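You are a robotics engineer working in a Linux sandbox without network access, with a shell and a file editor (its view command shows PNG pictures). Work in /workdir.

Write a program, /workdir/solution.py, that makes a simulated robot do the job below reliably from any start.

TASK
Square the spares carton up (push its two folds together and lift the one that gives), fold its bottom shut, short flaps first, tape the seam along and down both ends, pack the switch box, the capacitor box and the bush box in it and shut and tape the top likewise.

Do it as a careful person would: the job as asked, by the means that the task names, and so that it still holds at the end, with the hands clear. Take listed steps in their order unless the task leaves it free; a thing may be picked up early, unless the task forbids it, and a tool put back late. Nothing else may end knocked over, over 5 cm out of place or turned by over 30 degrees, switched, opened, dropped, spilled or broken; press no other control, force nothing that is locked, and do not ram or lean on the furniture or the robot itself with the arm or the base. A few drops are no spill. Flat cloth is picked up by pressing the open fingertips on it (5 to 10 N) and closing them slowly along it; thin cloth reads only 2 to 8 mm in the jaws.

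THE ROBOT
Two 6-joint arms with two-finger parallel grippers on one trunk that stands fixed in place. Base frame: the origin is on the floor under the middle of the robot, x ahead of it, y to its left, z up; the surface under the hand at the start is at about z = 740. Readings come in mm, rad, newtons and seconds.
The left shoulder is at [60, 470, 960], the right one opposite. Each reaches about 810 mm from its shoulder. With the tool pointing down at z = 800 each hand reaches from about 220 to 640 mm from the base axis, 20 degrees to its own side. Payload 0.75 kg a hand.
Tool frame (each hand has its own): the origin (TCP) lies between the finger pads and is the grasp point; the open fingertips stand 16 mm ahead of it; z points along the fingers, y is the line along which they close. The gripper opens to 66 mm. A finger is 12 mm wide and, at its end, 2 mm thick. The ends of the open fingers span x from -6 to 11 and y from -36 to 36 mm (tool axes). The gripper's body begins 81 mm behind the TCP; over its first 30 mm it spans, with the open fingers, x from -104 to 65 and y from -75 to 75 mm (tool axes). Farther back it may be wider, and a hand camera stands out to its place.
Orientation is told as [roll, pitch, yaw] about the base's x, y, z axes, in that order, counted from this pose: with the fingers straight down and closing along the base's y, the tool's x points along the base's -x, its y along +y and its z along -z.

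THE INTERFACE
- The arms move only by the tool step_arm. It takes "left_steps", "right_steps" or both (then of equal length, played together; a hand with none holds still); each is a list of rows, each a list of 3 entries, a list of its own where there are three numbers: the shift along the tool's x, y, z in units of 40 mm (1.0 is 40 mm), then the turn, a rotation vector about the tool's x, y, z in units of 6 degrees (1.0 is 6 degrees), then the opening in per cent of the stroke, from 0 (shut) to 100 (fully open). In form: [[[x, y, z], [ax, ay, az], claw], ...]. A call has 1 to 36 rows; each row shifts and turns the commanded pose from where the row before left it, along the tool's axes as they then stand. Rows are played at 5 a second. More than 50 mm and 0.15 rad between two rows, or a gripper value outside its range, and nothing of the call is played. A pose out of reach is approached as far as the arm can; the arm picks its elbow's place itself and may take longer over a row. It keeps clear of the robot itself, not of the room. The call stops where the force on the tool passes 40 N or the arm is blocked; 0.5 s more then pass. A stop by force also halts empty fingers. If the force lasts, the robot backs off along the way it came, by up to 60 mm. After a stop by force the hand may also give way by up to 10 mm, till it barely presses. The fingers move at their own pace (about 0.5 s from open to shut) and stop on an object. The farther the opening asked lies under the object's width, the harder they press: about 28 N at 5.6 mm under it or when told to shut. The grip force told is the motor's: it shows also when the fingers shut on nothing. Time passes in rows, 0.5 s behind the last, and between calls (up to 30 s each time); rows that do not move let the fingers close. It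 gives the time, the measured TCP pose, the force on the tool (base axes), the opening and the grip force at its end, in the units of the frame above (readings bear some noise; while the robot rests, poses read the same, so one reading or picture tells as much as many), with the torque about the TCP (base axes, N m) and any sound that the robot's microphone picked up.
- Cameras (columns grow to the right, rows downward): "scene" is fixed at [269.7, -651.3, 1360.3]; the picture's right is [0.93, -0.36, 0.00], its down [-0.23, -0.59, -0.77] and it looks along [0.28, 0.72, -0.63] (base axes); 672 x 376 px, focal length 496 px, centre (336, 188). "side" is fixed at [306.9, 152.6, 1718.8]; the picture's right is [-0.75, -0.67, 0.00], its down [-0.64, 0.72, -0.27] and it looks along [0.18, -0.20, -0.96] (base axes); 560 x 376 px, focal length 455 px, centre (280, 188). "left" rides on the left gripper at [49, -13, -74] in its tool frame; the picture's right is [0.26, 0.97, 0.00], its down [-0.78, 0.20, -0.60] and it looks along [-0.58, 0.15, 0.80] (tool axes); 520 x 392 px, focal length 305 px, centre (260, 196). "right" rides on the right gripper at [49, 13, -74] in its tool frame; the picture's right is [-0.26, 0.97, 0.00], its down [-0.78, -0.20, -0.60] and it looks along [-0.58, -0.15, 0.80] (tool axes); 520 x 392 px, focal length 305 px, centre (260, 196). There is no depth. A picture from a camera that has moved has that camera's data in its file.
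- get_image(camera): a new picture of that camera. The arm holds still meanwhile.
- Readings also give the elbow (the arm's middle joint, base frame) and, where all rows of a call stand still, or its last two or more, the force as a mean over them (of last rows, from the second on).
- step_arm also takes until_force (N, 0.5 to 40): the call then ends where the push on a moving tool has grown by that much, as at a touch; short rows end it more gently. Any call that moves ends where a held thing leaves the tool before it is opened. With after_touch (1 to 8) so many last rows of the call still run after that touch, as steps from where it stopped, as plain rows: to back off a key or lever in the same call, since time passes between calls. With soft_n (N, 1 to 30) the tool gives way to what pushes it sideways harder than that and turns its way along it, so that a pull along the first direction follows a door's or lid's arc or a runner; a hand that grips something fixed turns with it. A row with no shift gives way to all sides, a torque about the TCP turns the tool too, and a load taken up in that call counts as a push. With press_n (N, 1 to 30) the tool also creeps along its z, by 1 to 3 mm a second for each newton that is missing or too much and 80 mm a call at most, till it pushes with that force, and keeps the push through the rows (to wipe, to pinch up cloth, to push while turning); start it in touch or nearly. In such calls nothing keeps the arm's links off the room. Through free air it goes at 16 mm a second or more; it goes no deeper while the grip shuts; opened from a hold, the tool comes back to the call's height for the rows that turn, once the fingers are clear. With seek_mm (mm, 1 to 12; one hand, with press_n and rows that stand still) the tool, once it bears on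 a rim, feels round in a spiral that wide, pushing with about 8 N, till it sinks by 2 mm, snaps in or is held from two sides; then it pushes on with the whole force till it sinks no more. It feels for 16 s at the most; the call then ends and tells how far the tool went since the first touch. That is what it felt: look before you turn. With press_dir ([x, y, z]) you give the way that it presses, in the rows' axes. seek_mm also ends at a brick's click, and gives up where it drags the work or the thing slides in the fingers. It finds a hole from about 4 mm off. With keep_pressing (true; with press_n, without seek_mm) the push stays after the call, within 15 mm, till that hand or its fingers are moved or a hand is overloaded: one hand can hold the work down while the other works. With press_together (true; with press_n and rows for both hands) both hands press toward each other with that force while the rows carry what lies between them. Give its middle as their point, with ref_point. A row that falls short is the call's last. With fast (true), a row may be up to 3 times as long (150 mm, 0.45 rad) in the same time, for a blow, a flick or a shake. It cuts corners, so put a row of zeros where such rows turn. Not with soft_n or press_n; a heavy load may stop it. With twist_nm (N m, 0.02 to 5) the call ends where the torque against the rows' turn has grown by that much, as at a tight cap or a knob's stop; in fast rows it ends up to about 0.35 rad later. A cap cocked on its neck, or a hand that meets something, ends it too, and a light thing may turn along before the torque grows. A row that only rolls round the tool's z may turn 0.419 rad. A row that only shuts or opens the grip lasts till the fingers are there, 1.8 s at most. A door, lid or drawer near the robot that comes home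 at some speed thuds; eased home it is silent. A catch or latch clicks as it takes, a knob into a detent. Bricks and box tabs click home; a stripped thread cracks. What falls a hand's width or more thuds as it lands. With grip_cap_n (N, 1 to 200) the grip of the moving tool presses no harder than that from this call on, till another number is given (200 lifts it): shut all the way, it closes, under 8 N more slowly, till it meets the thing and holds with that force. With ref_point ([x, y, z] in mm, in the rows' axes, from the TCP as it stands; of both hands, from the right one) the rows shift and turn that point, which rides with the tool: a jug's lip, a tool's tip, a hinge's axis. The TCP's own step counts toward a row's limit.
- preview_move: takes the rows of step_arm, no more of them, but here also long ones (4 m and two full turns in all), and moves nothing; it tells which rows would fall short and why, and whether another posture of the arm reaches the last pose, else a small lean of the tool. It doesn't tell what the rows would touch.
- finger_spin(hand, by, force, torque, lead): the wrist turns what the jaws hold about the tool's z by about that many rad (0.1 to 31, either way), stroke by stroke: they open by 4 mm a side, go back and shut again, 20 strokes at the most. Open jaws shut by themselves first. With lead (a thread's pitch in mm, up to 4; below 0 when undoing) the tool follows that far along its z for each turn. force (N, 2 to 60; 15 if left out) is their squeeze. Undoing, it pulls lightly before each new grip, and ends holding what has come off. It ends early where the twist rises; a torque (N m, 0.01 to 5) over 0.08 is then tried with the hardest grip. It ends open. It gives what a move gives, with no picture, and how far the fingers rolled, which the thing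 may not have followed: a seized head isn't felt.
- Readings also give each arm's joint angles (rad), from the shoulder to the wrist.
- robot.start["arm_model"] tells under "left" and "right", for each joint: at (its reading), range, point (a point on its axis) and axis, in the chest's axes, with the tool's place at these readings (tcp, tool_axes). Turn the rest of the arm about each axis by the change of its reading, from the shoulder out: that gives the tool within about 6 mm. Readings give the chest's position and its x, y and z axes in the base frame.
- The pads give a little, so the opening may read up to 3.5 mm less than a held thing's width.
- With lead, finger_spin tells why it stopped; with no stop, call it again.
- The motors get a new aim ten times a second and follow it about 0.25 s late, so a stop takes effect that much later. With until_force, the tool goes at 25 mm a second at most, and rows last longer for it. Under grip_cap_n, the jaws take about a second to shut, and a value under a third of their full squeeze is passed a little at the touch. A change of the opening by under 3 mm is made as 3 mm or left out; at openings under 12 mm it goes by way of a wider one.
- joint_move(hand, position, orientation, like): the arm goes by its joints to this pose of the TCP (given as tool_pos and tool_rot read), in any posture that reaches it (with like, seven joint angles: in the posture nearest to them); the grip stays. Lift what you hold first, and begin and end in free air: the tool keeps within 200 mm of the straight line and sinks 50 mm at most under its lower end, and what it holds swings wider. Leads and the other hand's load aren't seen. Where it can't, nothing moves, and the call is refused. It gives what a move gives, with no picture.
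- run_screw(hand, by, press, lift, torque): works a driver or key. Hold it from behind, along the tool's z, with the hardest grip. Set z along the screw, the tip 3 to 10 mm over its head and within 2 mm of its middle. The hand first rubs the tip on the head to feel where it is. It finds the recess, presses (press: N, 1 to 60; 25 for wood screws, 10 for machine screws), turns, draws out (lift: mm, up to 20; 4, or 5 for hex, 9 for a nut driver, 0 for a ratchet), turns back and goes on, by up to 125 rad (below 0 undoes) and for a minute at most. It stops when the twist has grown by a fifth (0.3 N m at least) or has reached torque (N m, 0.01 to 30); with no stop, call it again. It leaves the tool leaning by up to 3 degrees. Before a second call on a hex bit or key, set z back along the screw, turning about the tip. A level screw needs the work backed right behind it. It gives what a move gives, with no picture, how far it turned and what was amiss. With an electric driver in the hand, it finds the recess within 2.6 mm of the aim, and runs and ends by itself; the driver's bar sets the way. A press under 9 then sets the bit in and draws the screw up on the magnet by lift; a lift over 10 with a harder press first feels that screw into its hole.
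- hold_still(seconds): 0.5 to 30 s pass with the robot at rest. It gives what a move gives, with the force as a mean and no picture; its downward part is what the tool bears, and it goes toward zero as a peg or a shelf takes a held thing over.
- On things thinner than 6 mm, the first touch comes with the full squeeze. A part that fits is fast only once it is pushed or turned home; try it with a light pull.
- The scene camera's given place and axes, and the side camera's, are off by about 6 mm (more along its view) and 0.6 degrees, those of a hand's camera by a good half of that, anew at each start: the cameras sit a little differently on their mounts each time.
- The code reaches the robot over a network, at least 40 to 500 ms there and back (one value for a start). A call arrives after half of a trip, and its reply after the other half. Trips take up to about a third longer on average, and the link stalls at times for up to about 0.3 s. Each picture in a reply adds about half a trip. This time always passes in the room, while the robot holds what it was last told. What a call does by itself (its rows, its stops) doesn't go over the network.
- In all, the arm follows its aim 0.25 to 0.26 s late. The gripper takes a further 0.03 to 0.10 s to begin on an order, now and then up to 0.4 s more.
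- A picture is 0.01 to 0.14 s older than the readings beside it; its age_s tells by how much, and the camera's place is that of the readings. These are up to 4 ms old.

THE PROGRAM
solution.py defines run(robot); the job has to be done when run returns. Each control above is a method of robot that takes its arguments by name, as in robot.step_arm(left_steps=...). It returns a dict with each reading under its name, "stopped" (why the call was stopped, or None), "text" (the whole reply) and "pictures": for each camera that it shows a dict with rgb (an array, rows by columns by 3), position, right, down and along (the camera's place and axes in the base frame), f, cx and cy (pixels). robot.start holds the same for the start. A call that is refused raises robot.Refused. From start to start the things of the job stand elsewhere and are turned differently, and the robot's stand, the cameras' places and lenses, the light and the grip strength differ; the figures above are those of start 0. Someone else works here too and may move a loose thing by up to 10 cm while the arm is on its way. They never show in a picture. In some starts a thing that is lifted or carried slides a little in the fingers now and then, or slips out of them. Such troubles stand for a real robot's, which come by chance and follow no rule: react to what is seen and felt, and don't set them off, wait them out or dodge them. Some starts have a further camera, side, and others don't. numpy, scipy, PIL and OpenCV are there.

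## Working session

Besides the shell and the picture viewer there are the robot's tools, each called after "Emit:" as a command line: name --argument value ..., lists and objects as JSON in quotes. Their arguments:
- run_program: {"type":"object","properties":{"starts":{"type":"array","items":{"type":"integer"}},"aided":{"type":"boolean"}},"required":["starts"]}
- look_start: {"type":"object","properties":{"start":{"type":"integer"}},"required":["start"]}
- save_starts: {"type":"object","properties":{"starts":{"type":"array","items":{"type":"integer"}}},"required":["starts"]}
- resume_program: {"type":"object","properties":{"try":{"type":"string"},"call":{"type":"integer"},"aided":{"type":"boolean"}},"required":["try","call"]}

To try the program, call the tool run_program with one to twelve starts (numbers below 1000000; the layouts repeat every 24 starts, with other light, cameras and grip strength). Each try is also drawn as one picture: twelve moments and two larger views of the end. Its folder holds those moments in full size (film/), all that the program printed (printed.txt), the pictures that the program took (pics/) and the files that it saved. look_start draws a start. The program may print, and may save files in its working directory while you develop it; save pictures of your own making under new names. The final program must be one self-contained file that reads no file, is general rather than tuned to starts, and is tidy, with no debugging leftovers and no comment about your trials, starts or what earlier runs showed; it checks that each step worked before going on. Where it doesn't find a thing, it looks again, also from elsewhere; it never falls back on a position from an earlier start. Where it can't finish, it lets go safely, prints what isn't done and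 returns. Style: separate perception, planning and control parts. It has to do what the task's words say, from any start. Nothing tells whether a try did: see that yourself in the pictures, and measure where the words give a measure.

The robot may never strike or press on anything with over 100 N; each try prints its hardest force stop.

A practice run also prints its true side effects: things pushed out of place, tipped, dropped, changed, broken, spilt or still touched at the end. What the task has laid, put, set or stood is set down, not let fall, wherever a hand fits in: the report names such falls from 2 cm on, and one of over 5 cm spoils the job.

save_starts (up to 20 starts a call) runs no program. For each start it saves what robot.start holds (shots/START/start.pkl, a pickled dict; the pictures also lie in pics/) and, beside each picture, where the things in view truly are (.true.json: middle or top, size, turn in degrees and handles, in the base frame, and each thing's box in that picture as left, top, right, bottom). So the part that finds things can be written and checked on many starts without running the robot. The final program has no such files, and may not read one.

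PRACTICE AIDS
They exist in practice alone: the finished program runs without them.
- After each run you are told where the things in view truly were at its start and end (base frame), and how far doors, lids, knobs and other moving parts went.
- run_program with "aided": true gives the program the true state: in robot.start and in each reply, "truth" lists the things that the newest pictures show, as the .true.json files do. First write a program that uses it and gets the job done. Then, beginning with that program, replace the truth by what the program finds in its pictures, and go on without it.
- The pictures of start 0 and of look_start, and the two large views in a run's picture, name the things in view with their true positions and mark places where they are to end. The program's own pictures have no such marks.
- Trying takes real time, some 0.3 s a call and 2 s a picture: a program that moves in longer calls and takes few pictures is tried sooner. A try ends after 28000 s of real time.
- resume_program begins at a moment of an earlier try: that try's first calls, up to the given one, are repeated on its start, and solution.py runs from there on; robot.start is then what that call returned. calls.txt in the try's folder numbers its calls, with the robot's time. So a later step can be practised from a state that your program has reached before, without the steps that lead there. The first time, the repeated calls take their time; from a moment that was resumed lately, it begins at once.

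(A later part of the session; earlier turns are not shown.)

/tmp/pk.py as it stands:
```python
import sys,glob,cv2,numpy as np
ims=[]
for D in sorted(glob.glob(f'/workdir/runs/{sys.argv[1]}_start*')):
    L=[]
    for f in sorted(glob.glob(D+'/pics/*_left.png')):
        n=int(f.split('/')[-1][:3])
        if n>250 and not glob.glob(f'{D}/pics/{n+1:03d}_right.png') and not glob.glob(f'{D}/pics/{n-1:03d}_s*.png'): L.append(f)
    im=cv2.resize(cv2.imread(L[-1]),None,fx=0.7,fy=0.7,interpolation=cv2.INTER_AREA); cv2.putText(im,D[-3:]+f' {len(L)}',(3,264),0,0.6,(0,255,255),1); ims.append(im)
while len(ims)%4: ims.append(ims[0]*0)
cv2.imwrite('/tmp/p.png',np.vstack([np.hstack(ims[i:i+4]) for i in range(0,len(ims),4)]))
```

View /tmp/m.png

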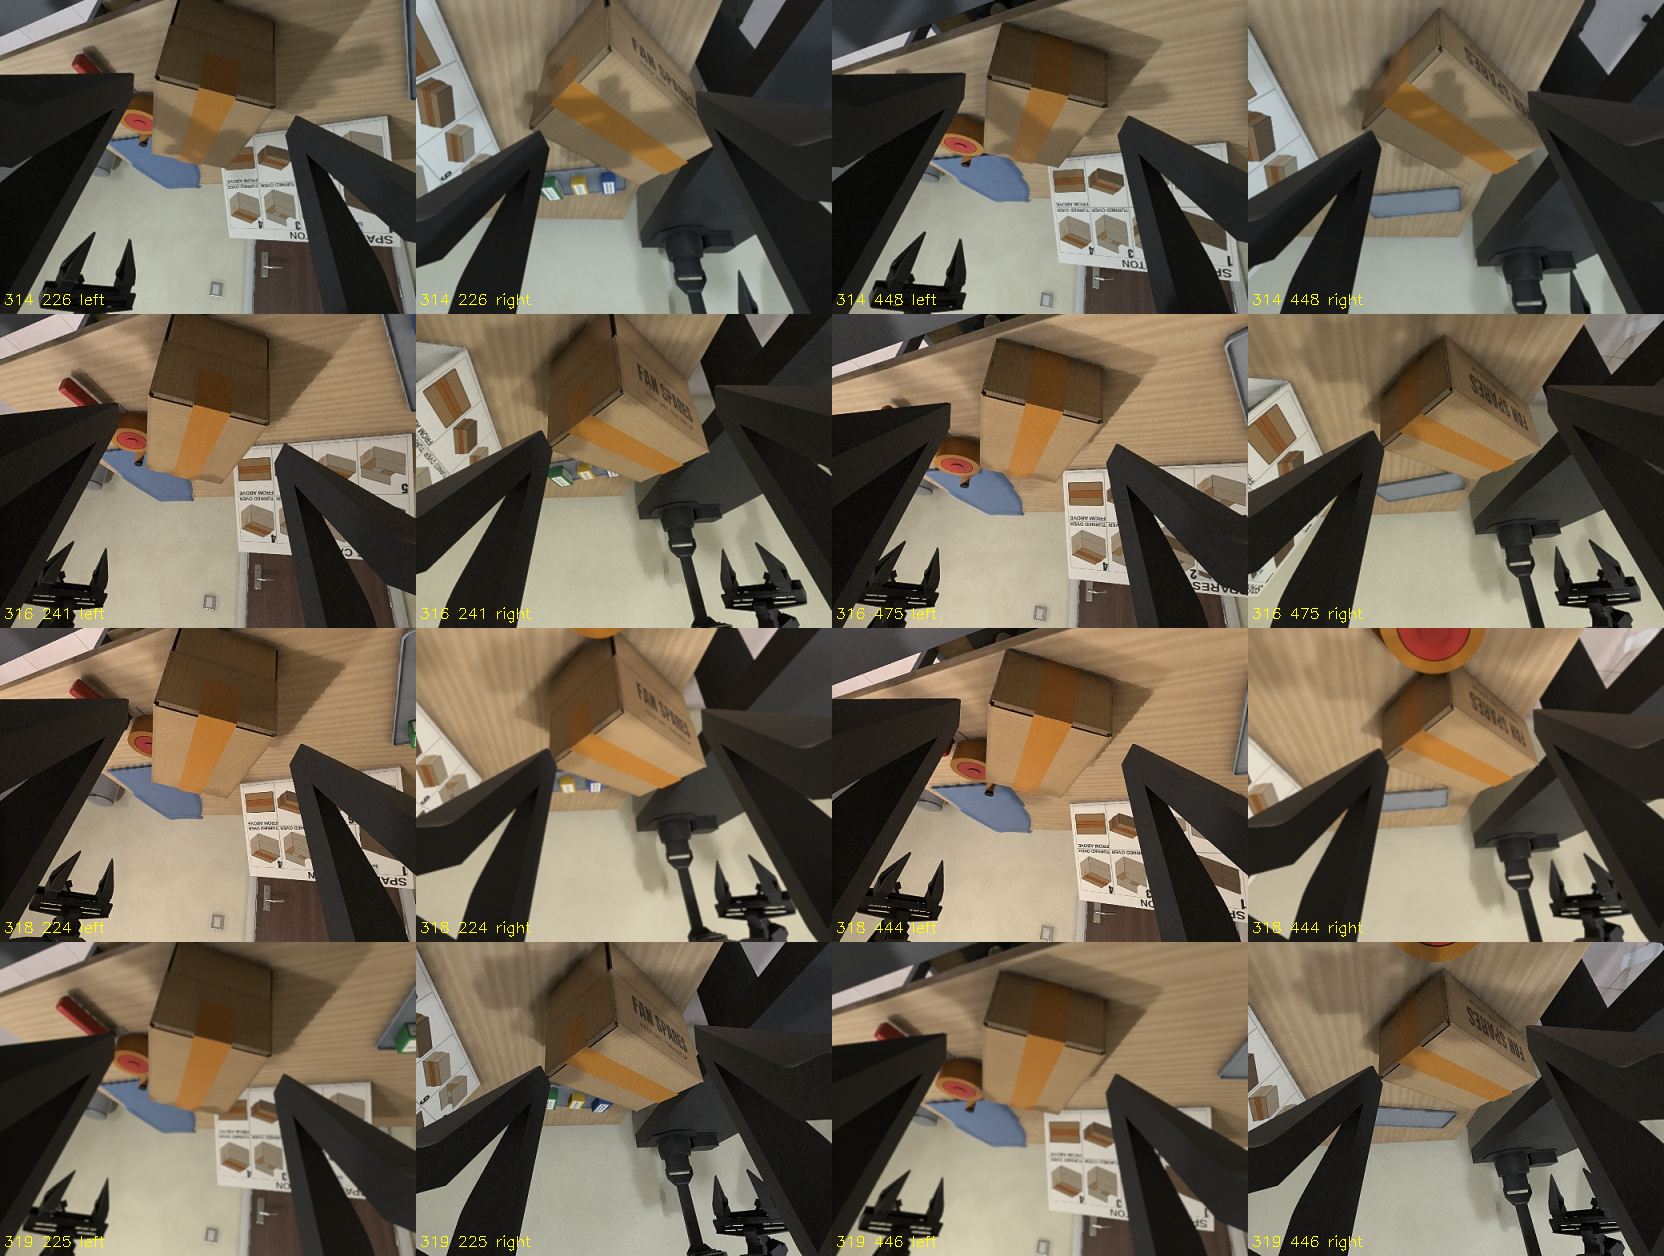

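```bash
cd /workdir && cmp final.py solution.py && echo same && wc -l solution.py && ls runs | tail -3
```

```text
same
2112 solution.py
090_start322
090_start333
090_start334
```

Emit:
run_program --starts '[409,411,413,416,420,424,425,431]'

```text
start 409: the program ran to its end; ended at 911 s after 418 calls; force stops 0; side effects: none; picture: runs/091_start409/film.png
truly, at the start (base frame, mm): spares carton middle [402.0, 4.0, 742.0], turned -81.0 degrees; switch box middle [524.0, 292.0, 762.0], turned -69.0 degrees; spares carton inside top [360.0, -3.0, 818.0], turned -81.0 degrees; capacitor box middle [361.0, 242.0, 761.0], turned -76.0 degrees; bush box middle [442.0, 267.0, 759.0], turned -73.0 degrees; spares tray middle [442.0, 267.0, 746.0], turned -73.0 degrees; spares carton front bottom flap middle [316.0, -10.0, 742.0], turned to 0.0 degrees (shut 90.0, open 0.0); spares carton left bottom flap middle [315.0, 26.0, 748.0], turned to 0.0 degrees (shut 90.0, open 0.0); spares carton back bottom flap middle [340.0, -158.0, 751.0], turned to 0.0 degrees (shut 90.0, open 0.0); spares carton left wall middle [396.0, 39.0, 748.0], turned to 2.0 degrees (shut 90.0, open 0.0); spares carton back wall middle [425.0, -144.0, 751.0], turned to 178.0 degrees (shut 90.0, open 0.0); spares carton left top flap middle [478.0, 52.0, 748.0], turned to 0.0 degrees (shut 90.0, open 0.0); spares carton front top flap middle [487.0, 17.0, 742.0], turned to 0.0 degrees (shut 90.0, open 0.0); spares carton back top flap middle [511.0, -131.0, 751.0], turned to 0.0 degrees (shut 90.0, open 0.0); red tape gun middle [435.0, -321.0, 769.0], turned 13.0 degrees
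truly, at the end (base frame, mm): spares carton middle [432.0, -51.0, 790.0], turned -35.0 degrees; red tape gun middle [425.0, -324.0, 769.0], turned 11.0 degrees; spares carton left top flap middle [328.0, -72.0, 834.0], turned to 90.0 degrees (shut 90.0, open 0.0); spares carton left wall middle [296.0, -50.0, 790.0], turned to 90.0 degrees (shut 90.0, open 0.0); spares carton right top flap middle [448.0, -156.0, 834.0], turned to 90.0 degrees (shut 90.0, open 0.0); spares carton right wall middle [479.0, -178.0, 790.0], turned to 90.0 degrees (shut 90.0, open 0.0); spares carton back top flap middle [366.0, -146.0, 838.0], turned to 90.1 degrees (shut 90.0, open 0.0); spares carton back wall middle [344.0, -177.0, 790.0], turned to 90.0 degrees (shut 90.0, open 0.0); spares carton front top flap middle [410.0, -82.0, 838.0], turned to 90.3 degrees (shut 90.0, open 0.0)
truly, parts that move: spares carton front bottom flap turns from 90 (shut) to 0 (open) degrees: 0 at the start, 0 to 90.3 on the way, 90 at the end; spares carton left bottom flap turns from 90 (shut) to 0 (open) degrees: 0 at the start, -0.7 to 135.1 on the way, 89.7 at the end; spares carton back bottom flap turns from 90 (shut) to 0 (open) degrees: 0 at the start, 0 to 90.3 on the way, 90 at the end; spares carton left wall turns from 90 (shut) to 0 (open) degrees: 2 at the start, 2 to 135 on the way, 90 at the end; spares carton back wall turns from 90 (shut) to 0 (open) degrees: 178 at the start, 45 to 178 on the way, 90 at the end; spares carton left top flap turns from 90 (shut) to 0 (open) degrees: 0 at the start, -98.3 to 133.3 on the way, 90 at the end; spares carton front top flap turns from 90 (shut) to 0 (open) degrees: 0 at the start, -97.3 to 90.3 on the way, 90.3 at the end; spares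 carton back top flap turns from 90 (shut) to 0 (open) degrees: 0 at the start, -95.7 to 90.3 on the way, 90.1 at the end
draw the flat carton near
open the carton
square the carton
stand the carton up
fold the short flaps
fold the long flaps
turn the carton for taping
tape the seam
turn the carton to face the robot
lay the carton over
stand the carton up
spread the long flaps
spread the short flaps
pack the switch box
pack the capacitor box
pack the bush box
fold the short flaps
fold the long flaps
turn the carton for taping
tape the seam
done

start 411: the program ran to its end; ended at 1019 s after 436 calls; force stops 0; side effects: none; picture: runs/091_start411/film.png
truly, at the start (base frame, mm): spares carton middle [493.0, 34.0, 742.0], turned -85.0 degrees; switch box middle [574.0, 256.0, 762.0], turned -94.0 degrees; spares carton inside top [451.0, 30.0, 818.0], turned -85.0 degrees; capacitor box middle [405.0, 278.0, 761.0], turned -101.0 degrees; bush box middle [490.0, 267.0, 759.0], turned -98.0 degrees; spares tray middle [490.0, 267.0, 746.0], turned -98.0 degrees; spares carton back bottom flap middle [421.0, -123.0, 751.0], turned to 0.0 degrees (shut 90.0, open 0.0); spares carton front bottom flap middle [407.0, 26.0, 742.0], turned to 0.0 degrees (shut 90.0, open 0.0); spares carton left bottom flap middle [408.0, 62.0, 748.0], turned to 0.0 degrees (shut 90.0, open 0.0); spares carton right bottom flap middle [428.0, -158.0, 744.0], turned to -0.0 degrees (shut 90.0, open 0.0); spares carton left wall middle [490.0, 69.0, 748.0], turned to 2.0 degrees (shut 90.0, open 0.0); spares carton back wall middle [507.0, -115.0, 751.0], turned to 178.0 degrees (shut 90.0, open 0.0); spares carton left top flap middle [572.0, 76.0, 748.0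], turned to 0.0 degrees (shut 90.0, open 0.0); spares carton right wall middle [510.0, -150.0, 744.0], turned to 2.0 degrees (shut 90.0, open 0.0); spares carton front top flap middle [579.0, 42.0, 742.0], turned to 0.0 degrees (shut 90.0, open 0.0); spares carton back top flap middle [593.0, -108.0, 751.0], turned to 0.0 degrees (shut 90.0, open 0.0)
truly, at the end (base frame, mm): spares carton middle [432.0, -41.0, 790.0], turned -33.0 degrees; spares carton right top flap middle [451.0, -146.0, 834.0], turned to 90.0 degrees (shut 90.0, open 0.0); spares carton right wall middle [483.0, -167.0, 790.0], turned to 90.0 degrees (shut 90.0, open 0.0); spares carton back top flap middle [368.0, -138.0, 838.0], turned to 90.1 degrees (shut 90.0, open 0.0); spares carton left top flap middle [328.0, -65.0, 834.0], turned to 90.0 degrees (shut 90.0, open 0.0); red tape gun middle [440.0, -335.0, 769.0], turned 6.0 degrees; spares carton left wall middle [296.0, -44.0, 790.0], turned to 90.0 degrees (shut 90.0, open 0.0); spares carton front top flap middle [411.0, -73.0, 838.0], turned to 90.3 degrees (shut 90.0, open 0.0); spares carton back wall middle [347.0, -170.0, 790.0], turned to 90.0 degrees (shut 90.0, open 0.0); leaflet middle [811.0, -28.0, 873.0], turned -83.0 degrees
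truly, parts that move: spares carton back bottom flap turns from 90 (shut) to 0 (open) degrees: 0 at the start, 0 to 90.3 on the way, 90 at the end; spares carton front bottom flap turns from 90 (shut) to 0 (open) degrees: 0 at the start, 0 to 90.3 on the way, 90 at the end; spares carton left bottom flap turns from 90 (shut) to 0 (open) degrees: 0 at the start, -1.1 to 134.2 on the way, 89.7 at the end; spares carton right bottom flap turns from 90 (shut) to 0 (open) degrees: -0 at the start, -0.9 to 133.7 on the way, 89.7 at the end; spares carton left wall turns from 90 (shut) to 0 (open) degrees: 2 at the start, 2 to 135 on the way, 90 at the end; spares carton back wall turns from 90 (shut) to 0 (open) degrees: 178 at the start, 45 to 178 on the way, 90 at the end; spares carton left top flap turns from 90 (shut) to 0 (open) degrees: 0 at the start, -98 to 133.2 on the way, 90 at the end; spares carton right wall turns from 90 (shut) to 0 (open) degrees: 2 at the start, 2 to 135 on the way, 90 at the end
draw the flat carton near
open the carton
square the carton
stand the carton up
fold the short flaps
fold the long flaps
turn the carton for taping
free the tape gun from the cloth
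tape the seam
turn the carton to face the robot
lay the carton over
stand the carton up
spread the long flaps
spread the short flaps
pack the switch box
pack the capacitor box
pack the bush box
fold the short flaps
fold the long flaps
turn the carton for taping
tape the seam
done

start 413: the program ran to its end; ended at 962 s after 418 calls; force stops 0; side effects: none; picture: runs/091_start413/film.png
truly, at the start (base frame, mm): spares carton middle [414.0, 57.0, 742.0], turned -71.0 degrees; switch box middle [523.0, 272.0, 762.0], turned -97.0 degrees; spares carton inside top [374.0, 43.0, 818.0], turned -71.0 degrees; capacitor box middle [356.0, 304.0, 761.0], turned -104.0 degrees; bush box middle [439.0, 288.0, 759.0], turned -101.0 degrees; spares carton back bottom flap middle [382.0, -113.0, 751.0], turned to 0.0 degrees (shut 90.0, open 0.0); spares carton front bottom flap middle [333.0, 28.0, 742.0], turned to 0.0 degrees (shut 90.0, open 0.0); spares carton back wall middle [464.0, -85.0, 751.0], turned to 178.0 degrees (shut 90.0, open 0.0); spares carton left bottom flap middle [325.0, 63.0, 748.0], turned to 0.0 degrees (shut 90.0, open 0.0); spares carton left wall middle [403.0, 90.0, 748.0], turned to 2.0 degrees (shut 90.0, open 0.0); spares carton back top flap middle [545.0, -56.0, 751.0], turned to 0.0 degrees (shut 90.0, open 0.0); spares tray middle [439.0, 288.0, 746.0], turned -101.0 degrees; spares carton front top flap middle [496.0, 85.0, 742.0], turned to 0.0 degrees (shut 90.0, open 0.0); spares carton left top flap middle [480.0, 117.0, 748.0], turned to 0.0 degrees (shut 90.0, open 0.0); red tape gun middle [462.0, -311.0, 769.0], turned -11.0 degrees
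truly, at the end (base frame, mm): spares carton middle [434.0, -48.0, 790.0], turned -35.0 degrees; red tape gun middle [451.0, -303.0, 769.0], turned -11.0 degrees; spares carton left top flap middle [329.0, -69.0, 834.0], turned to 90.0 degrees (shut 90.0, open 0.0); spares carton left wall middle [298.0, -47.0, 790.0], turned to 89.9 degrees (shut 90.0, open 0.0); spares carton right top flap middle [450.0, -153.0, 834.0], turned to 90.0 degrees (shut 90.0, open 0.0); spares carton right wall middle [482.0, -175.0, 790.0], turned to 89.9 degrees (shut 90.0, open 0.0); spares carton back top flap middle [368.0, -143.0, 838.0], turned to 90.1 degrees (shut 90.0, open 0.0); spares carton back wall middle [346.0, -174.0, 790.0], turned to 90.1 degrees (shut 90.0, open 0.0); spares carton front top flap middle [412.0, -79.0, 838.0], turned to 90.3 degrees (shut 90.0, open 0.0)
truly, parts that move: spares carton back bottom flap turns from 90 (shut) to 0 (open) degrees: 0 at the start, 0 to 90.3 on the way, 90 at the end; spares carton front bottom flap turns from 90 (shut) to 0 (open) degrees: 0 at the start, 0 to 90.3 on the way, 90 at the end; spares carton back wall turns from 90 (shut) to 0 (open) degrees: 178 at the start, 45 to 178 on the way, 90.1 at the end; spares carton left bottom flap turns from 90 (shut) to 0 (open) degrees: 0 at the start, -1.1 to 134.1 on the way, 89.7 at the end; spares carton left wall turns from 90 (shut) to 0 (open) degrees: 2 at the start, 2 to 135 on the way, 89.9 at the end; spares carton back top flap turns from 90 (shut) to 0 (open) degrees: 0 at the start, -96 to 90.3 on the way, 90.1 at the end; spares carton front top flap turns from 90 (shut) to 0 (open) degrees: 0 at the start, -91.8 to 90.3 on the way, 90.3 at the end; spares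 carton left top flap turns from 90 (shut) to 0 (open) degrees: 0 at the start, -96.6 to 133.3 on the way, 90 at the end
draw the flat carton near
open the carton
square the carton
stand the carton up
fold the short flaps
fold the long flaps
turn the carton for taping
tape the seam
turn the carton to face the robot
lay the carton over
stand the carton up
spread the long flaps
spread the short flaps
pack the switch box
pack the capacitor box
pack the bush box
fold the short flaps
fold the long flaps
turn the carton for taping
tape the seam
done

start 416: the program ran to its end; ended at 866 s after 423 calls; force stops 0; side effects: none; picture: runs/091_start416/film.png
truly, at the start (base frame, mm): switch box middle [563.0, 254.0, 762.0], turned -100.0 degrees; spares carton inside top [429.0, 25.0, 818.0], turned -127.0 degrees; capacitor box middle [398.0, 294.0, 761.0], turned -107.0 degrees; bush box middle [481.0, 274.0, 759.0], turned -104.0 degrees; spares tray middle [481.0, 274.0, 746.0], turned -104.0 degrees; spares carton back bottom flap middle [303.0, -68.0, 751.0], turned to 0.0 degrees (shut 90.0, open 0.0); spares carton left bottom flap middle [418.0, 77.0, 748.0], turned to 0.0 degrees (shut 90.0, open 0.0); spares carton right bottom flap middle [285.0, -98.0, 744.0], turned to -0.0 degrees (shut 90.0, open 0.0); spares carton back wall middle [372.0, -120.0, 751.0], turned to 178.0 degrees (shut 90.0, open 0.0); spares carton front bottom flap middle [394.0, 52.0, 742.0], turned to 0.0 degrees (shut 90.0, open 0.0); spares carton right wall middle [351.0, -148.0, 744.0], turned to 2.0 degrees (shut 90.0, open 0.0); spares carton left wall middle [484.0, 27.0, 748.0], turned to 2.0 degrees (shut 90.0, open 0.0); spares carton back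 top flap middle [441.0, -172.0, 751.0], turned to 0.0 degrees (shut 90.0, open 0.0); spares carton right top flap middle [416.0, -198.0, 744.0], turned to -0.0 degrees (shut 90.0, open 0.0); spares carton front top flap middle [532.0, -53.0, 742.0], turned to 0.0 degrees (shut 90.0, open 0.0); spares carton left top flap middle [550.0, -23.0, 748.0], turned to 0.0 degrees (shut 90.0, open 0.0)
truly, at the end (base frame, mm): spares carton middle [437.0, -45.0, 790.0], turned -34.0 degrees; spares carton right top flap middle [456.0, -150.0, 834.0], turned to 90.0 degrees (shut 90.0, open 0.0); spares carton right wall middle [487.0, -172.0, 790.0], turned to 90.0 degrees (shut 90.0, open 0.0); spares carton back top flap middle [373.0, -141.0, 838.0], turned to 90.1 degrees (shut 90.0, open 0.0); spares carton left top flap middle [333.0, -68.0, 834.0], turned to 90.0 degrees (shut 90.0, open 0.0); spares carton left wall middle [302.0, -47.0, 790.0], turned to 90.0 degrees (shut 90.0, open 0.0); spares carton front top flap middle [416.0, -77.0, 838.0], turned to 90.3 degrees (shut 90.0, open 0.0); red tape gun middle [431.0, -382.0, 769.0], turned 1.0 degrees; spares carton back wall middle [352.0, -173.0, 790.0], turned to 90.0 degrees (shut 90.0, open 0.0)
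truly, parts that move: spares carton back bottom flap turns from 90 (shut) to 0 (open) degrees: 0 at the start, 0 to 90.3 on the way, 90 at the end; spares carton left bottom flap turns from 90 (shut) to 0 (open) degrees: 0 at the start, -0.1 to 134.5 on the way, 89.7 at the end; spares carton right bottom flap turns from 90 (shut) to 0 (open) degrees: -0 at the start, -0.6 to 133.9 on the way, 89.7 at the end; spares carton back wall turns from 90 (shut) to 0 (open) degrees: 178 at the start, 45 to 178 on the way, 90 at the end; spares carton front bottom flap turns from 90 (shut) to 0 (open) degrees: 0 at the start, 0 to 90.3 on the way, 90 at the end; spares carton right wall turns from 90 (shut) to 0 (open) degrees: 2 at the start, 2 to 135 on the way, 90 at the end; spares carton left wall turns from 90 (shut) to 0 (open) degrees: 2 at the start, 2 to 135 on the way, 90 at the end; spares carton back top flap turns from 90 (shut) to 0 (open) degrees: 0 at the start, -94.8 to 90.3 on the way, 90.1 at the end
draw the flat carton near
open the carton
square the carton
stand the carton up
fold the short flaps
fold the long flaps
turn the carton for taping
tape the seam
turn the carton to face the robot
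lay the carton over
stand the carton up
spread the long flaps
spread the short flaps
pack the switch box
pack the capacitor box
pack the bush box
fold the short flaps
fold the long flaps
turn the carton for taping
tape the seam
done

start 420: the program ran to its end; ended at 1078 s after 462 calls; force stops 0; side effects: none; picture: runs/091_start420/film.png
truly, at the start (base frame, mm): switch box middle [522.0, 276.0, 762.0], turned -83.0 degrees; spares carton inside top [403.0, 46.0, 818.0], turned -115.0 degrees; capacitor box middle [352.0, 266.0, 761.0], turned -90.0 degrees; bush box middle [437.0, 271.0, 759.0], turned -87.0 degrees; spares carton back bottom flap middle [301.0, -72.0, 751.0], turned to 0.0 degrees (shut 90.0, open 0.0); spares carton right bottom flap middle [290.0, -106.0, 744.0], turned to -0.0 degrees (shut 90.0, open 0.0); spares carton back wall middle [379.0, -108.0, 751.0], turned to 178.0 degrees (shut 90.0, open 0.0); spares carton front bottom flap middle [363.0, 64.0, 742.0], turned to 0.0 degrees (shut 90.0, open 0.0); spares carton right wall middle [365.0, -140.0, 744.0], turned to 2.0 degrees (shut 90.0, open 0.0); spares carton left bottom flap middle [381.0, 94.0, 748.0], turned to 0.0 degrees (shut 90.0, open 0.0); spares tray middle [437.0, 271.0, 746.0], turned -87.0 degrees; spares carton left wall middle [456.0, 60.0, 748.0], turned to 2.0 degrees (shut 90.0, open 0.0); spares carton back top flap middle [458.0, -144.0, 751.0], turned to 0.0 degrees (shut 90.0, open 0.0); spares carton right top flap middle [440.0, -174.0, 744.0], turned to -0.0 degrees (shut 90.0, open 0.0); spares carton front top flap middle [520.0, -8.0, 742.0], turned to 0.0 degrees (shut 90.0, open 0.0); spares carton left top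 flap middle [531.0, 26.0, 748.0], turned to 0.0 degrees (shut 90.0, open 0.0)
truly, at the end (base frame, mm): spares carton middle [436.0, -52.0, 790.0], turned -35.0 degrees; red tape gun middle [423.0, -343.0, 769.0], turned 3.0 degrees; spares carton left top flap middle [331.0, -72.0, 834.0], turned to 90.0 degrees (shut 90.0, open 0.0); spares carton left wall middle [300.0, -51.0, 790.0], turned to 89.9 degrees (shut 90.0, open 0.0); spares carton right top flap middle [452.0, -157.0, 834.0], turned to 90.0 degrees (shut 90.0, open 0.0); spares carton right wall middle [483.0, -179.0, 790.0], turned to 89.9 degrees (shut 90.0, open 0.0); spares carton back top flap middle [370.0, -146.0, 838.0], turned to 90.1 degrees (shut 90.0, open 0.0); spares carton back wall middle [348.0, -178.0, 790.0], turned to 90.1 degrees (shut 90.0, open 0.0); spares carton front top flap middle [414.0, -83.0, 838.0], turned to 90.3 degrees (shut 90.0, open 0.0)
truly, parts that move: spares carton back bottom flap turns from 90 (shut) to 0 (open) degrees: 0 at the start, 0 to 90.3 on the way, 90 at the end; spares carton right bottom flap turns from 90 (shut) to 0 (open) degrees: -0 at the start, -0.9 to 133.5 on the way, 89.7 at the end; spares carton back wall turns from 90 (shut) to 0 (open) degrees: 178 at the start, 45 to 178 on the way, 90.1 at the end; spares carton front bottom flap turns from 90 (shut) to 0 (open) degrees: 0 at the start, 0 to 90.3 on the way, 90 at the end; spares carton right wall turns from 90 (shut) to 0 (open) degrees: 2 at the start, 2 to 135 on the way, 89.9 at the end; spares carton left bottom flap turns from 90 (shut) to 0 (open) degrees: 0 at the start, -0.1 to 134.7 on the way, 89.7 at the end; spares carton left wall turns from 90 (shut) to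 0 (open) degrees: 2 at the start, 2 to 135 on the way, 89.9 at the end; spares carton back top flap turns from 90 (shut) to 0 (open) degrees: 0 at the start, -93.7 to 90.3 on the way, 90.1 at the end
draw the flat carton near
open the carton
square the carton
stand the carton up
fold the short flaps
fold the long flaps
turn the carton for taping
tape the seam
turn the carton to face the robot
lay the carton over
stand the carton up
spread the long flaps
spread the short flaps
pack the switch box
pack the capacitor box
pack the bush box
fold the short flaps
fold the long flaps
turn the carton for taping
tape the seam
  cut short: stopped in row 5 (right hand): the held thing left the tool; the commanded pose is now the measured one
tape the seam
  cut short: the tape gun was moved
bring the tape gun into reach
tape the seam
done

start 424: the program ran to its end; ended at 1132 s after 435 calls; force stops 0; side effects: none; picture: runs/091_start424/film.png
truly, at the start (base frame, mm): spares carton middle [495.0, 0.0, 742.0], turned -96.0 degrees; switch box middle [520.0, 256.0, 762.0], turned -84.0 degrees; spares carton inside top [454.0, 5.0, 818.0], turned -96.0 degrees; capacitor box middle [350.0, 247.0, 761.0], turned -91.0 degrees; bush box middle [435.0, 252.0, 759.0], turned -87.0 degrees; spares carton back bottom flap middle [393.0, -139.0, 751.0], turned to 0.0 degrees (shut 90.0, open 0.0); spares carton front bottom flap middle [410.0, 10.0, 742.0], turned to 0.0 degrees (shut 90.0, open 0.0); spares carton left bottom flap middle [417.0, 44.0, 748.0], turned to 0.0 degrees (shut 90.0, open 0.0); spares tray middle [435.0, 252.0, 746.0], turned -87.0 degrees; spares carton back wall middle [479.0, -149.0, 751.0], turned to 178.0 degrees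 (shut 90.0, open 0.0); spares carton left wall middle [499.0, 35.0, 748.0], turned to 2.0 degrees (shut 90.0, open 0.0); spares carton back top flap middle [565.0, -158.0, 751.0], turned to 0.0 degrees (shut 90.0, open 0.0); spares carton front top flap middle [581.0, -9.0, 742.0], turned to 0.0 degrees (shut 90.0, open 0.0); spares carton left top flap middle [581.0, 26.0, 748.0], turned to 0.0 degrees (shut 90.0, open 0.0); red tape gun middle [469.0, -337.0, 769.0], turned -2.0 degrees
truly, at the end (base frame, mm): spares carton middle [436.0, -45.0, 790.0], turned -34.0 degrees; red tape gun middle [456.0, -335.0, 769.0], turned -2.0 degrees; spares carton left top flap middle [332.0, -68.0, 834.0], turned to 90.0 degrees (shut 90.0, open 0.0); spares carton left wall middle [301.0, -46.0, 790.0], turned to 89.9 degrees (shut 90.0, open 0.0); spares carton right top flap middle [455.0, -150.0, 834.0], turned to 90.0 degrees (shut 90.0, open 0.0); spares carton right wall middle [487.0, -171.0, 790.0], turned to 89.9 degrees (shut 90.0, open 0.0); spares carton back top flap middle [372.0, -141.0, 838.0], turned to 90.0 degrees (shut 90.0, open 0.0); spares carton back wall middle [351.0, -172.0, 790.0], turned to 90.1 degrees (shut 90.0, open 0.0); spares carton front top flap middle [415.0, -76.0, 838.0], turned to 90.3 degrees (shut 90.0, open 0.0); spares tray middle [435.0, 252.0, 746.0], turned -87.0 degrees
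truly, parts that move: spares carton back bottom flap turns from 90 (shut) to 0 (open) degrees: 0 at the start, -0.7 to 90.3 on the way, 90 at the end; spares carton front bottom flap turns from 90 (shut) to 0 (open) degrees: 0 at the start, -0.5 to 90.3 on the way, 90 at the end; spares carton left bottom flap turns from 90 (shut) to 0 (open) degrees: 0 at the start, 0 to 135.1 on the way, 89.7 at the end; spares carton back wall turns from 90 (shut) to 0 (open) degrees: 178 at the start, 45 to 178 on the way, 90.1 at the end; spares carton left wall turns from 90 (shut) to 0 (open) degrees: 2 at the start, 2 to 135 on the way, 89.9 at the end; spares carton back top flap turns from 90 (shut) to 0 (open) degrees: 0 at the start, -96.3 to 90.3 on the way, 90 at the end; spares carton front top flap turns from 90 (shut) to 0 (open) degrees: 0 at the start, -91.1 to 90.3 on the way, 90.3 at the end; spares carton left top flap turns from 90 (shut) to 0 (open) degrees: 0 at the start, -96.1 to 133.4 on the way, 90 at the end
draw the flat carton near
open the carton
square the carton
stand the carton up
fold the short flaps
fold the long flaps
turn the carton for taping
free the tape gun from the cloth
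tape the seam
turn the carton to face the robot
lay the carton over
stand the carton up
spread the long flaps
spread the short flaps
pack the switch box
pack the capacitor box
pack the bush box
fold the short flaps
fold the long flaps
turn the carton for taping
tape the seam
done

start 425: the program ran to its end; ended at 1024 s after 417 calls; force stops 0; side effects: none; picture: runs/091_start425/film.png
truly, at the start (base frame, mm): switch box middle [513.0, 261.0, 762.0], turned -82.0 degrees; spares carton inside top [404.0, 12.0, 818.0], turned -78.0 degrees; capacitor box middle [343.0, 247.0, 761.0], turned -89.0 degrees; bush box middle [428.0, 254.0, 759.0], turned -85.0 degrees; spares carton back bottom flap middle [390.0, -144.0, 751.0], turned to 0.0 degrees (shut 90.0, open 0.0); spares carton front bottom flap middle [360.0, 3.0, 742.0], turned to 0.0 degrees (shut 90.0, open 0.0); spares carton left bottom flap middle [357.0, 38.0, 748.0], turned to 0.0 degrees (shut 90.0, open 0.0); spares carton back wall middle [475.0, -126.0, 751.0], turned to 178.0 degrees (shut 90.0, open 0.0); spares tray middle [428.0, 254.0, 746.0], turned -85.0 degrees; spares carton left wall middle [438.0, 55.0, 748.0], turned to 2.0 degrees (shut 90.0, open 0.0); spares carton back top flap middle [559.0, -109.0, 751.0], turned to 0.0 degrees (shut 90.0, open 0.0); red tape gun middle [427.0, -307.0, 769.0], turned -4.0 degrees; spares carton front top flap middle [529.0, 38.0, 742.0], turned to 0.0 degrees (shut 90.0, open 0.0); spares carton left top flap middle [518.0, 71.0, 748.0], turned to 0.0 degrees (shut 90.0, open 0.0)
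truly, at the end (base frame, mm): spares carton middle [431.0, -42.0, 790.0], turned -34.0 degrees; red tape gun middle [427.0, -303.0, 769.0], turned -3.0 degrees; spares carton left top flap middle [327.0, -65.0, 834.0], turned to 90.0 degrees (shut 90.0, open 0.0); spares carton left wall middle [296.0, -43.0, 790.0], turned to 90.0 degrees (shut 90.0, open 0.0); spares carton right top flap middle [450.0, -147.0, 834.0], turned to 90.0 degrees (shut 90.0, open 0.0); spares carton right wall middle [481.0, -168.0, 790.0], turned to 90.0 degrees (shut 90.0, open 0.0); spares carton back top flap middle [367.0, -138.0, 838.0], turned to 89.7 degrees (shut 90.0, open 0.0); spares carton back wall middle [346.0, -169.0, 790.0], turned to 90.0 degrees (shut 90.0, open 0.0); spares carton front top flap middle [410.0, -74.0, 838.0], turned to 90.3 degrees (shut 90.0, open 0.0); spares tray middle [428.0, 254.0, 746.0], turned -85.0 degrees
truly, parts that move: spares carton back bottom flap turns from 90 (shut) to 0 (open) degrees: 0 at the start, 0 to 90.3 on the way, 90 at the end; spares carton front bottom flap turns from 90 (shut) to 0 (open) degrees: 0 at the start, 0 to 90.3 on the way, 90 at the end; spares carton left bottom flap turns from 90 (shut) to 0 (open) degrees: 0 at the start, -0.2 to 134.2 on the way, 89.7 at the end; spares carton back wall turns from 90 (shut) to 0 (open) degrees: 178 at the start, 45 to 178 on the way, 90 at the end; spares carton left wall turns from 90 (shut) to 0 (open) degrees: 2 at the start, 2 to 135 on the way, 90 at the end; spares carton back top flap turns from 90 (shut) to 0 (open) degrees: 0 at the start, -93.5 to 90.3 on the way, 89.7 at the end; spares carton front top flap turns from 90 (shut) to 0 (open) degrees: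 0 at the start, -95 to 90.3 on the way, 90.3 at the end; spares carton left top flap turns from 90 (shut) to 0 (open) degrees: 0 at the start, -98 to 133.3 on the way, 90 at the end
draw the flat carton near
open the carton
square the carton
stand the carton up
fold the short flaps
fold the long flaps
turn the carton for taping
tape the seam
turn the carton to face the robot
lay the carton over
stand the carton up
spread the long flaps
spread the short flaps
pack the switch box
pack the capacitor box
pack the bush box
fold the short flaps
fold the long flaps
turn the carton for taping
tape the seam
done

start 431: the program ran to its end; ended at 926 s after 440 calls; force stops 0; side effects: none; picture: runs/091_start431/film.png
truly, at the start (base frame, mm): spares carton middle [452.0, 30.0, 742.0], turned -90.0 degrees; switch box middle [537.0, 285.0, 762.0], turned -87.0 degrees; spares carton inside top [410.0, 30.0, 818.0], turned -90.0 degrees; capacitor box middle [367.0, 285.0, 761.0], turned -93.0 degrees; bush box middle [452.0, 285.0, 759.0], turned -90.0 degrees; spares carton back bottom flap middle [366.0, -120.0, 751.0], turned to 0.0 degrees (shut 90.0, open 0.0); spares carton right bottom flap middle [370.0, -155.0, 744.0], turned to -0.0 degrees (shut 90.0, open 0.0); spares carton back wall middle [452.0, -120.0, 751.0], turned to 178.0 degrees (shut 90.0, open 0.0); spares carton front bottom flap middle [366.0, 30.0, 742.0], turned to 0.0 degrees (shut 90.0, open 0.0); spares carton right wall middle [453.0, -155.0, 744.0], turned to 2.0 degrees (shut 90.0, open 0.0); spares carton left bottom flap middle [370.0, 65.0, 748.0], turned to 0.0 degrees (shut 90.0, open 0.0); spares carton left wall middle [452.0, 65.0, 748.0], turned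 to 2.0 degrees (shut 90.0, open 0.0); spares carton back top flap middle [539.0, -120.0, 751.0], turned to 0.0 degrees (shut 90.0, open 0.0); spares carton right top flap middle [535.0, -155.0, 744.0], turned to -0.0 degrees (shut 90.0, open 0.0); spares carton front top flap middle [539.0, 30.0, 742.0], turned to 0.0 degrees (shut 90.0, open 0.0); spares carton left top flap middle [535.0, 65.0, 748.0], turned to 0.0 degrees (shut 90.0, open 0.0)
truly, at the end (base frame, mm): spares carton middle [437.0, -40.0, 790.0], turned -34.0 degrees; red tape gun middle [462.0, -373.0, 771.0], turned 1.0 degrees; spares carton left top flap middle [333.0, -63.0, 834.0], turned to 90.0 degrees (shut 90.0, open 0.0); spares carton left wall middle [301.0, -41.0, 790.0], turned to 90.0 degrees (shut 90.0, open 0.0); spares carton right top flap middle [455.0, -145.0, 834.0], turned to 90.0 degrees (shut 90.0, open 0.0); spares carton right wall middle [486.0, -166.0, 790.0], turned to 90.0 degrees (shut 90.0, open 0.0); spares carton back top flap middle [372.0, -136.0, 838.0], turned to 90.0 degrees (shut 90.0, open 0.0); spares carton back wall middle [351.0, -167.0, 790.0], turned to 90.0 degrees (shut 90.0, open 0.0); spares carton front top flap middle [415.0, -72.0, 838.0], turned to 90.3 degrees (shut 90.0, open 0.0); leaflet middle [742.0, -45.0, 873.0], turned -90.0 degrees; blue work shorts middle [824.0, -493.0, 744.0], its own corners (two of the hem, then the upper outer ends) [[588.0, -315.0, 742.0], [582.0, -329.0, 748.0], [1062.0, -433.0, 751.0], [1065.0, -431.0, 743.0]], the middle of its top edge [1067.0, -630.0, 742.0], 51% lying open
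truly, parts that move: spares carton back bottom flap turns from 90 (shut) to 0 (open) degrees: 0 at the start, 0 to 90.3 on the way, 90 at the end; spares carton right bottom flap turns from 90 (shut) to 0 (open) degrees: -0 at the start, -0.5 to 134.2 on the way, 89.7 at the end; spares carton back wall turns from 90 (shut) to 0 (open) degrees: 178 at the start, 45 to 178 on the way, 90 at the end; spares carton front bottom flap turns from 90 (shut) to 0 (open) degrees: 0 at the start, 0 to 90.3 on the way, 90 at the end; spares carton right wall turns from 90 (shut) to 0 (open) degrees: 2 at the start, 2 to 135 on the way, 90 at the end; spares carton left bottom flap turns from 90 (shut) to 0 (open) degrees: 0 at the start, 0 to 134.3 on the way, 89.7 at the end; spares carton left wall turns from 90 (shut) to 0 (open) degrees: 2 at the start, 2 to 135 on the way, 90 at the end; spares carton back top flap turns from 90 (shut) to 0 (open) degrees: 0 at the start, -95.5 to 90.3 on the way, 90 at the end
draw the flat carton near
open the carton
square the carton
stand the carton up
fold the short flaps
fold the long flaps
turn the carton for taping
free the tape gun from the cloth
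tape the seam
turn the carton to face the robot
lay the carton over
stand the carton up
spread the long flaps
spread the short flaps
pack the switch box
pack the capacitor box
pack the bush box
fold the short flaps
fold the long flaps
turn the carton for taping
tape the seam
done
```

```bash
cd /workdir && python3 tools/tapes.py 091 409 411 413 416 420 424 425 431; python3 /tmp/pk.py 091; cat /tmp/raw.py; cat tools/tapes.py
```

```text
import sys,glob,cv2,numpy as np
rows=[]
for a in sys.argv[2:]:
    st,*ns=a.split(':'); D=f'/workdir/runs/{sys.argv[1]}_start{st}/pics/'; row=[]
    for n in map(int,ns):
        for c in ('left','right'):
            f=[x for k in (1,2,3) for x in glob.glob(D+f'{n+k:03d}_{c}.png')][0]
            im=cv2.imread(f); im=cv2.resize(im,None,fx=0.8,fy=0.8,interpolation=cv2.INTER_AREA); cv2.putText(im,f'{st} {n} {c}',(3,304),0,0.5,(0,255,255),1); row.append(im)
    rows.append(np.hstack(row))
cv2.imwrite('/tmp/m.png',np.vstack(rows))
"""unrolled tape from the looks after taping (pictures only): tapes.py RUN START..."""
import sys; sys.path.insert(0,'/workdir/dev')
from pv import *
import json
def view(f):
    j=json.load(open(f)); j['rgb']=cv2.imread(f[:-5]+'.png')[...,::-1]; return View('c',j)
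def align(v,c):
    """turn the camera about its place till the carton fits"""
    A0=v.axes.copy(); best=None
    for yaw in (-6,-3,0,3,6):
        for cc,sh in placings([c.but(yaw=c.yaw+yaw)],[v],35,4,2):
            k=cc.but(x=cc.x+sh[0],y=cc.y+sh[1])
            def made(val,k=k):
                o=k.but(x=val[0],y=val[1],yaw=val[2]); o.centre=o.centre+val[3]*Z; o.top=o.top+val[3]*Z; return o
            k=fitted(made,vec(k.x,k.y,k.yaw,0),[10,10,5,10],[v],(6,4,3,2,2)); m=merit(k,[v],2)
            if best is None or m>best[0]: best=(m,k)
    return best[1]
def wall(v,c,s):
    o=c.top+s*113*c.u-45*c.v+5*Z
    return v.mapped(v.rgb,o,c.v/1.4,-Z/1.4,(126,130))[0]
rows=[]
for st in sys.argv[2:]:
    D=f'/workdir/runs/{sys.argv[1]}_start{st}/pics/'; G=[]
    for f in sorted(glob.glob(D+'*_scene.json'))[1:]:
        n=int(f.split('/')[-1][:3]); g={'scene':f,'n':n}
        for k in (1,2,3):
            for c in ('side','left','right'):
                if glob.glob(D+f'{n+k:03d}_{c}.json'): g.setdefault(c,D+f'{n+k:03d}_{c}.json')
        if 'left' in g and 'right' in g: G.append(g)
    gaps=[(b['n']-a['n'],i+1) for i,(a,b) in enumerate(zip(G,G[1:])) if 150<b['n']<G[-1]['n']-150]; first=G[max(gaps)[1]]
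    row=[]
    for g,closed in ((first,False),(G[-1],True)):
        c=Carton(*TAPING_POSE,False,closed,90,(90,)*4); V={k:view(g[k]) for k in ('scene','left','right')}; C={k:align(v,c) for k,v in V.items()}
        for s in (1,-1):
            k=max(V,key=lambda k:unit(V[k].place-c.top-s*113*c.u+30*Z)@(s*c.u)); im=wall(V[k],C[k],s)
            im=np.clip(im*(150/np.median(im[30:,:,0])),0,255).astype(np.uint8).copy()
            for d in (0,20,40,60): cv2.line(im,(0,int((d+5)*1.4)),(12,int((d+5)*1.4)),(0,255,255),1)
            row.append(lab(im,f"{st} {'LR'[s<0]}"))
        c=C['left']; im=V['left'].mapped(V['left'].rgb,c.top+2*Z+125*c.u+65*c.v,-c.u,-c.v,(250,130))[0]; row.append(lab(im.copy(),f"{'top' if closed else 'bottom'} {g['n']}"))
    rows.append(np.hstack(row))
cv2.imwrite('/tmp/m.png',np.vstack(rows)[...,::-1])
```

View /tmp/m.png

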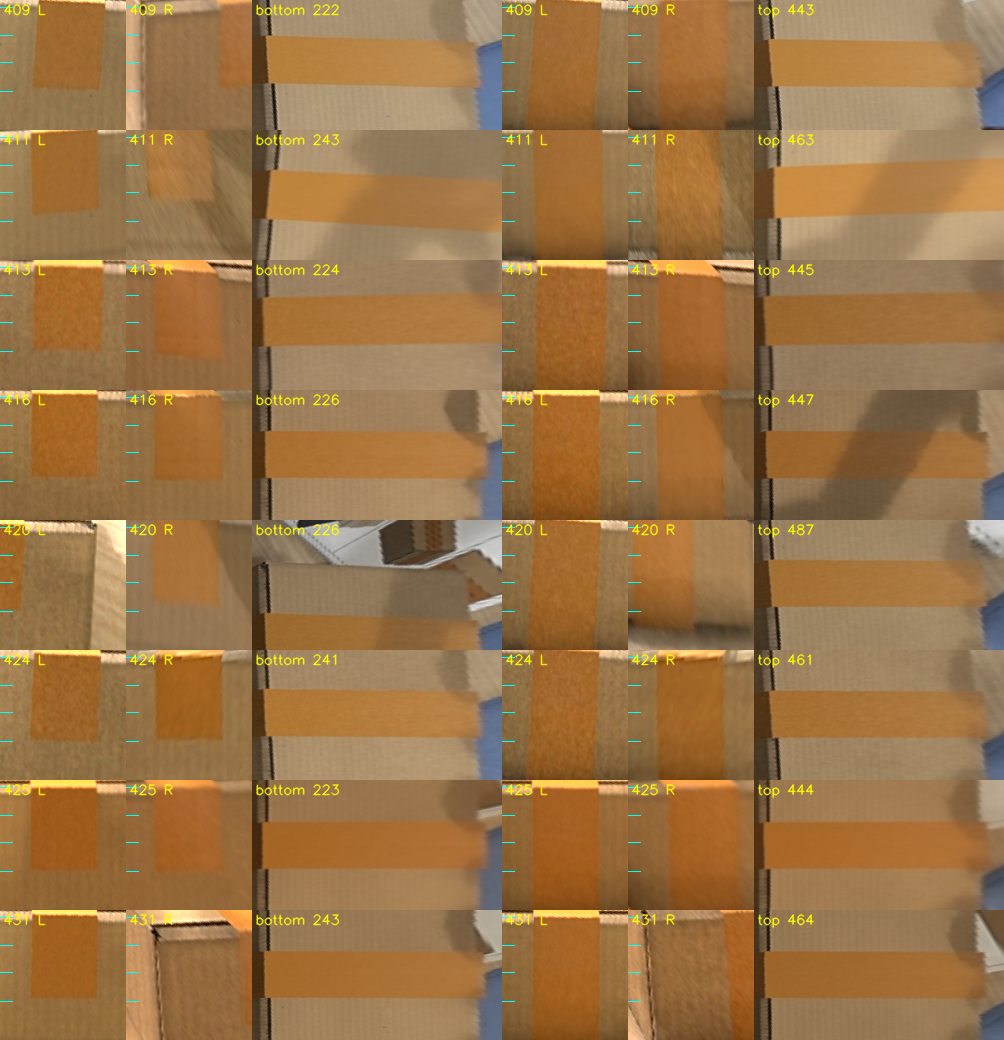

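View /tmp/p.png

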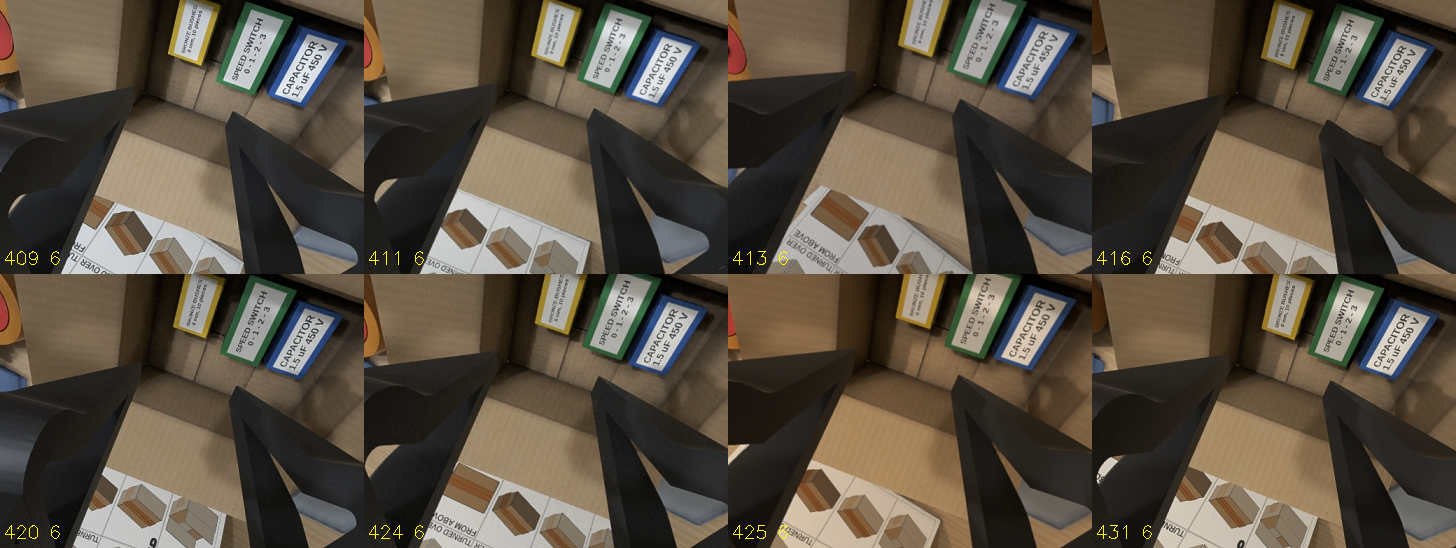

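```bash
cd /workdir && python3 /tmp/raw.py 091 409:222:443 411:243:463 420:226:487 431:243:464; grep -n "" runs/091_start420/calls.txt | sed -n 395,440p | cut -c1-200
```

```text
395:395 927.8 s get_image
396:396 928.2 s get_image
397:397 928.7 s get_image
398:398 933.5 s step_arm
399:399 933.8 s get_image
400:400 934.2 s get_image
401:401 934.7 s get_image
402:402 939.7 s step_arm
403:403 941.5 s step_arm
404:404 944.1 s step_arm
405:405 945.5 s step_arm
406:406 947.1 s step_arm
407:407 950.0 s step_arm
408:408 950.3 s get_image
409:409 950.8 s get_image
410:410 951.2 s get_image
411:411 951.6 s get_image
412:412 959.4 s step_arm
413:413 959.7 s get_image
414:414 960.1 s get_image
415:415 960.5 s get_image
416:416 965.6 s step_arm
417:417 969.4 s step_arm
418:418 972.0 s step_arm
419:419 973.4 s step_arm
420:420 975.2 s step_arm
421:421 977.2 s step_arm
422:422 977.5 s get_image
423:423 978.0 s get_image
424:424 978.4 s get_image
425:425 978.8 s get_image
426:426 983.1 s step_arm
427:427 990.1 s step_arm
428:428 992.1 s step_arm
429:429 992.4 s get_image
430:430 992.9 s get_image
431:431 993.3 s get_image
432:432 993.7 s get_image
433:433 998.5 s step_arm
434:434 1000.9 s step_arm
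435:435 1004.4 s step_arm
436:436 1005.7 s step_arm
437:437 1009.6 s step_arm
438:438 1013.2 s step_arm
439:439 1018.2 s step_arm
440:440 1023.4 s step_arm
```

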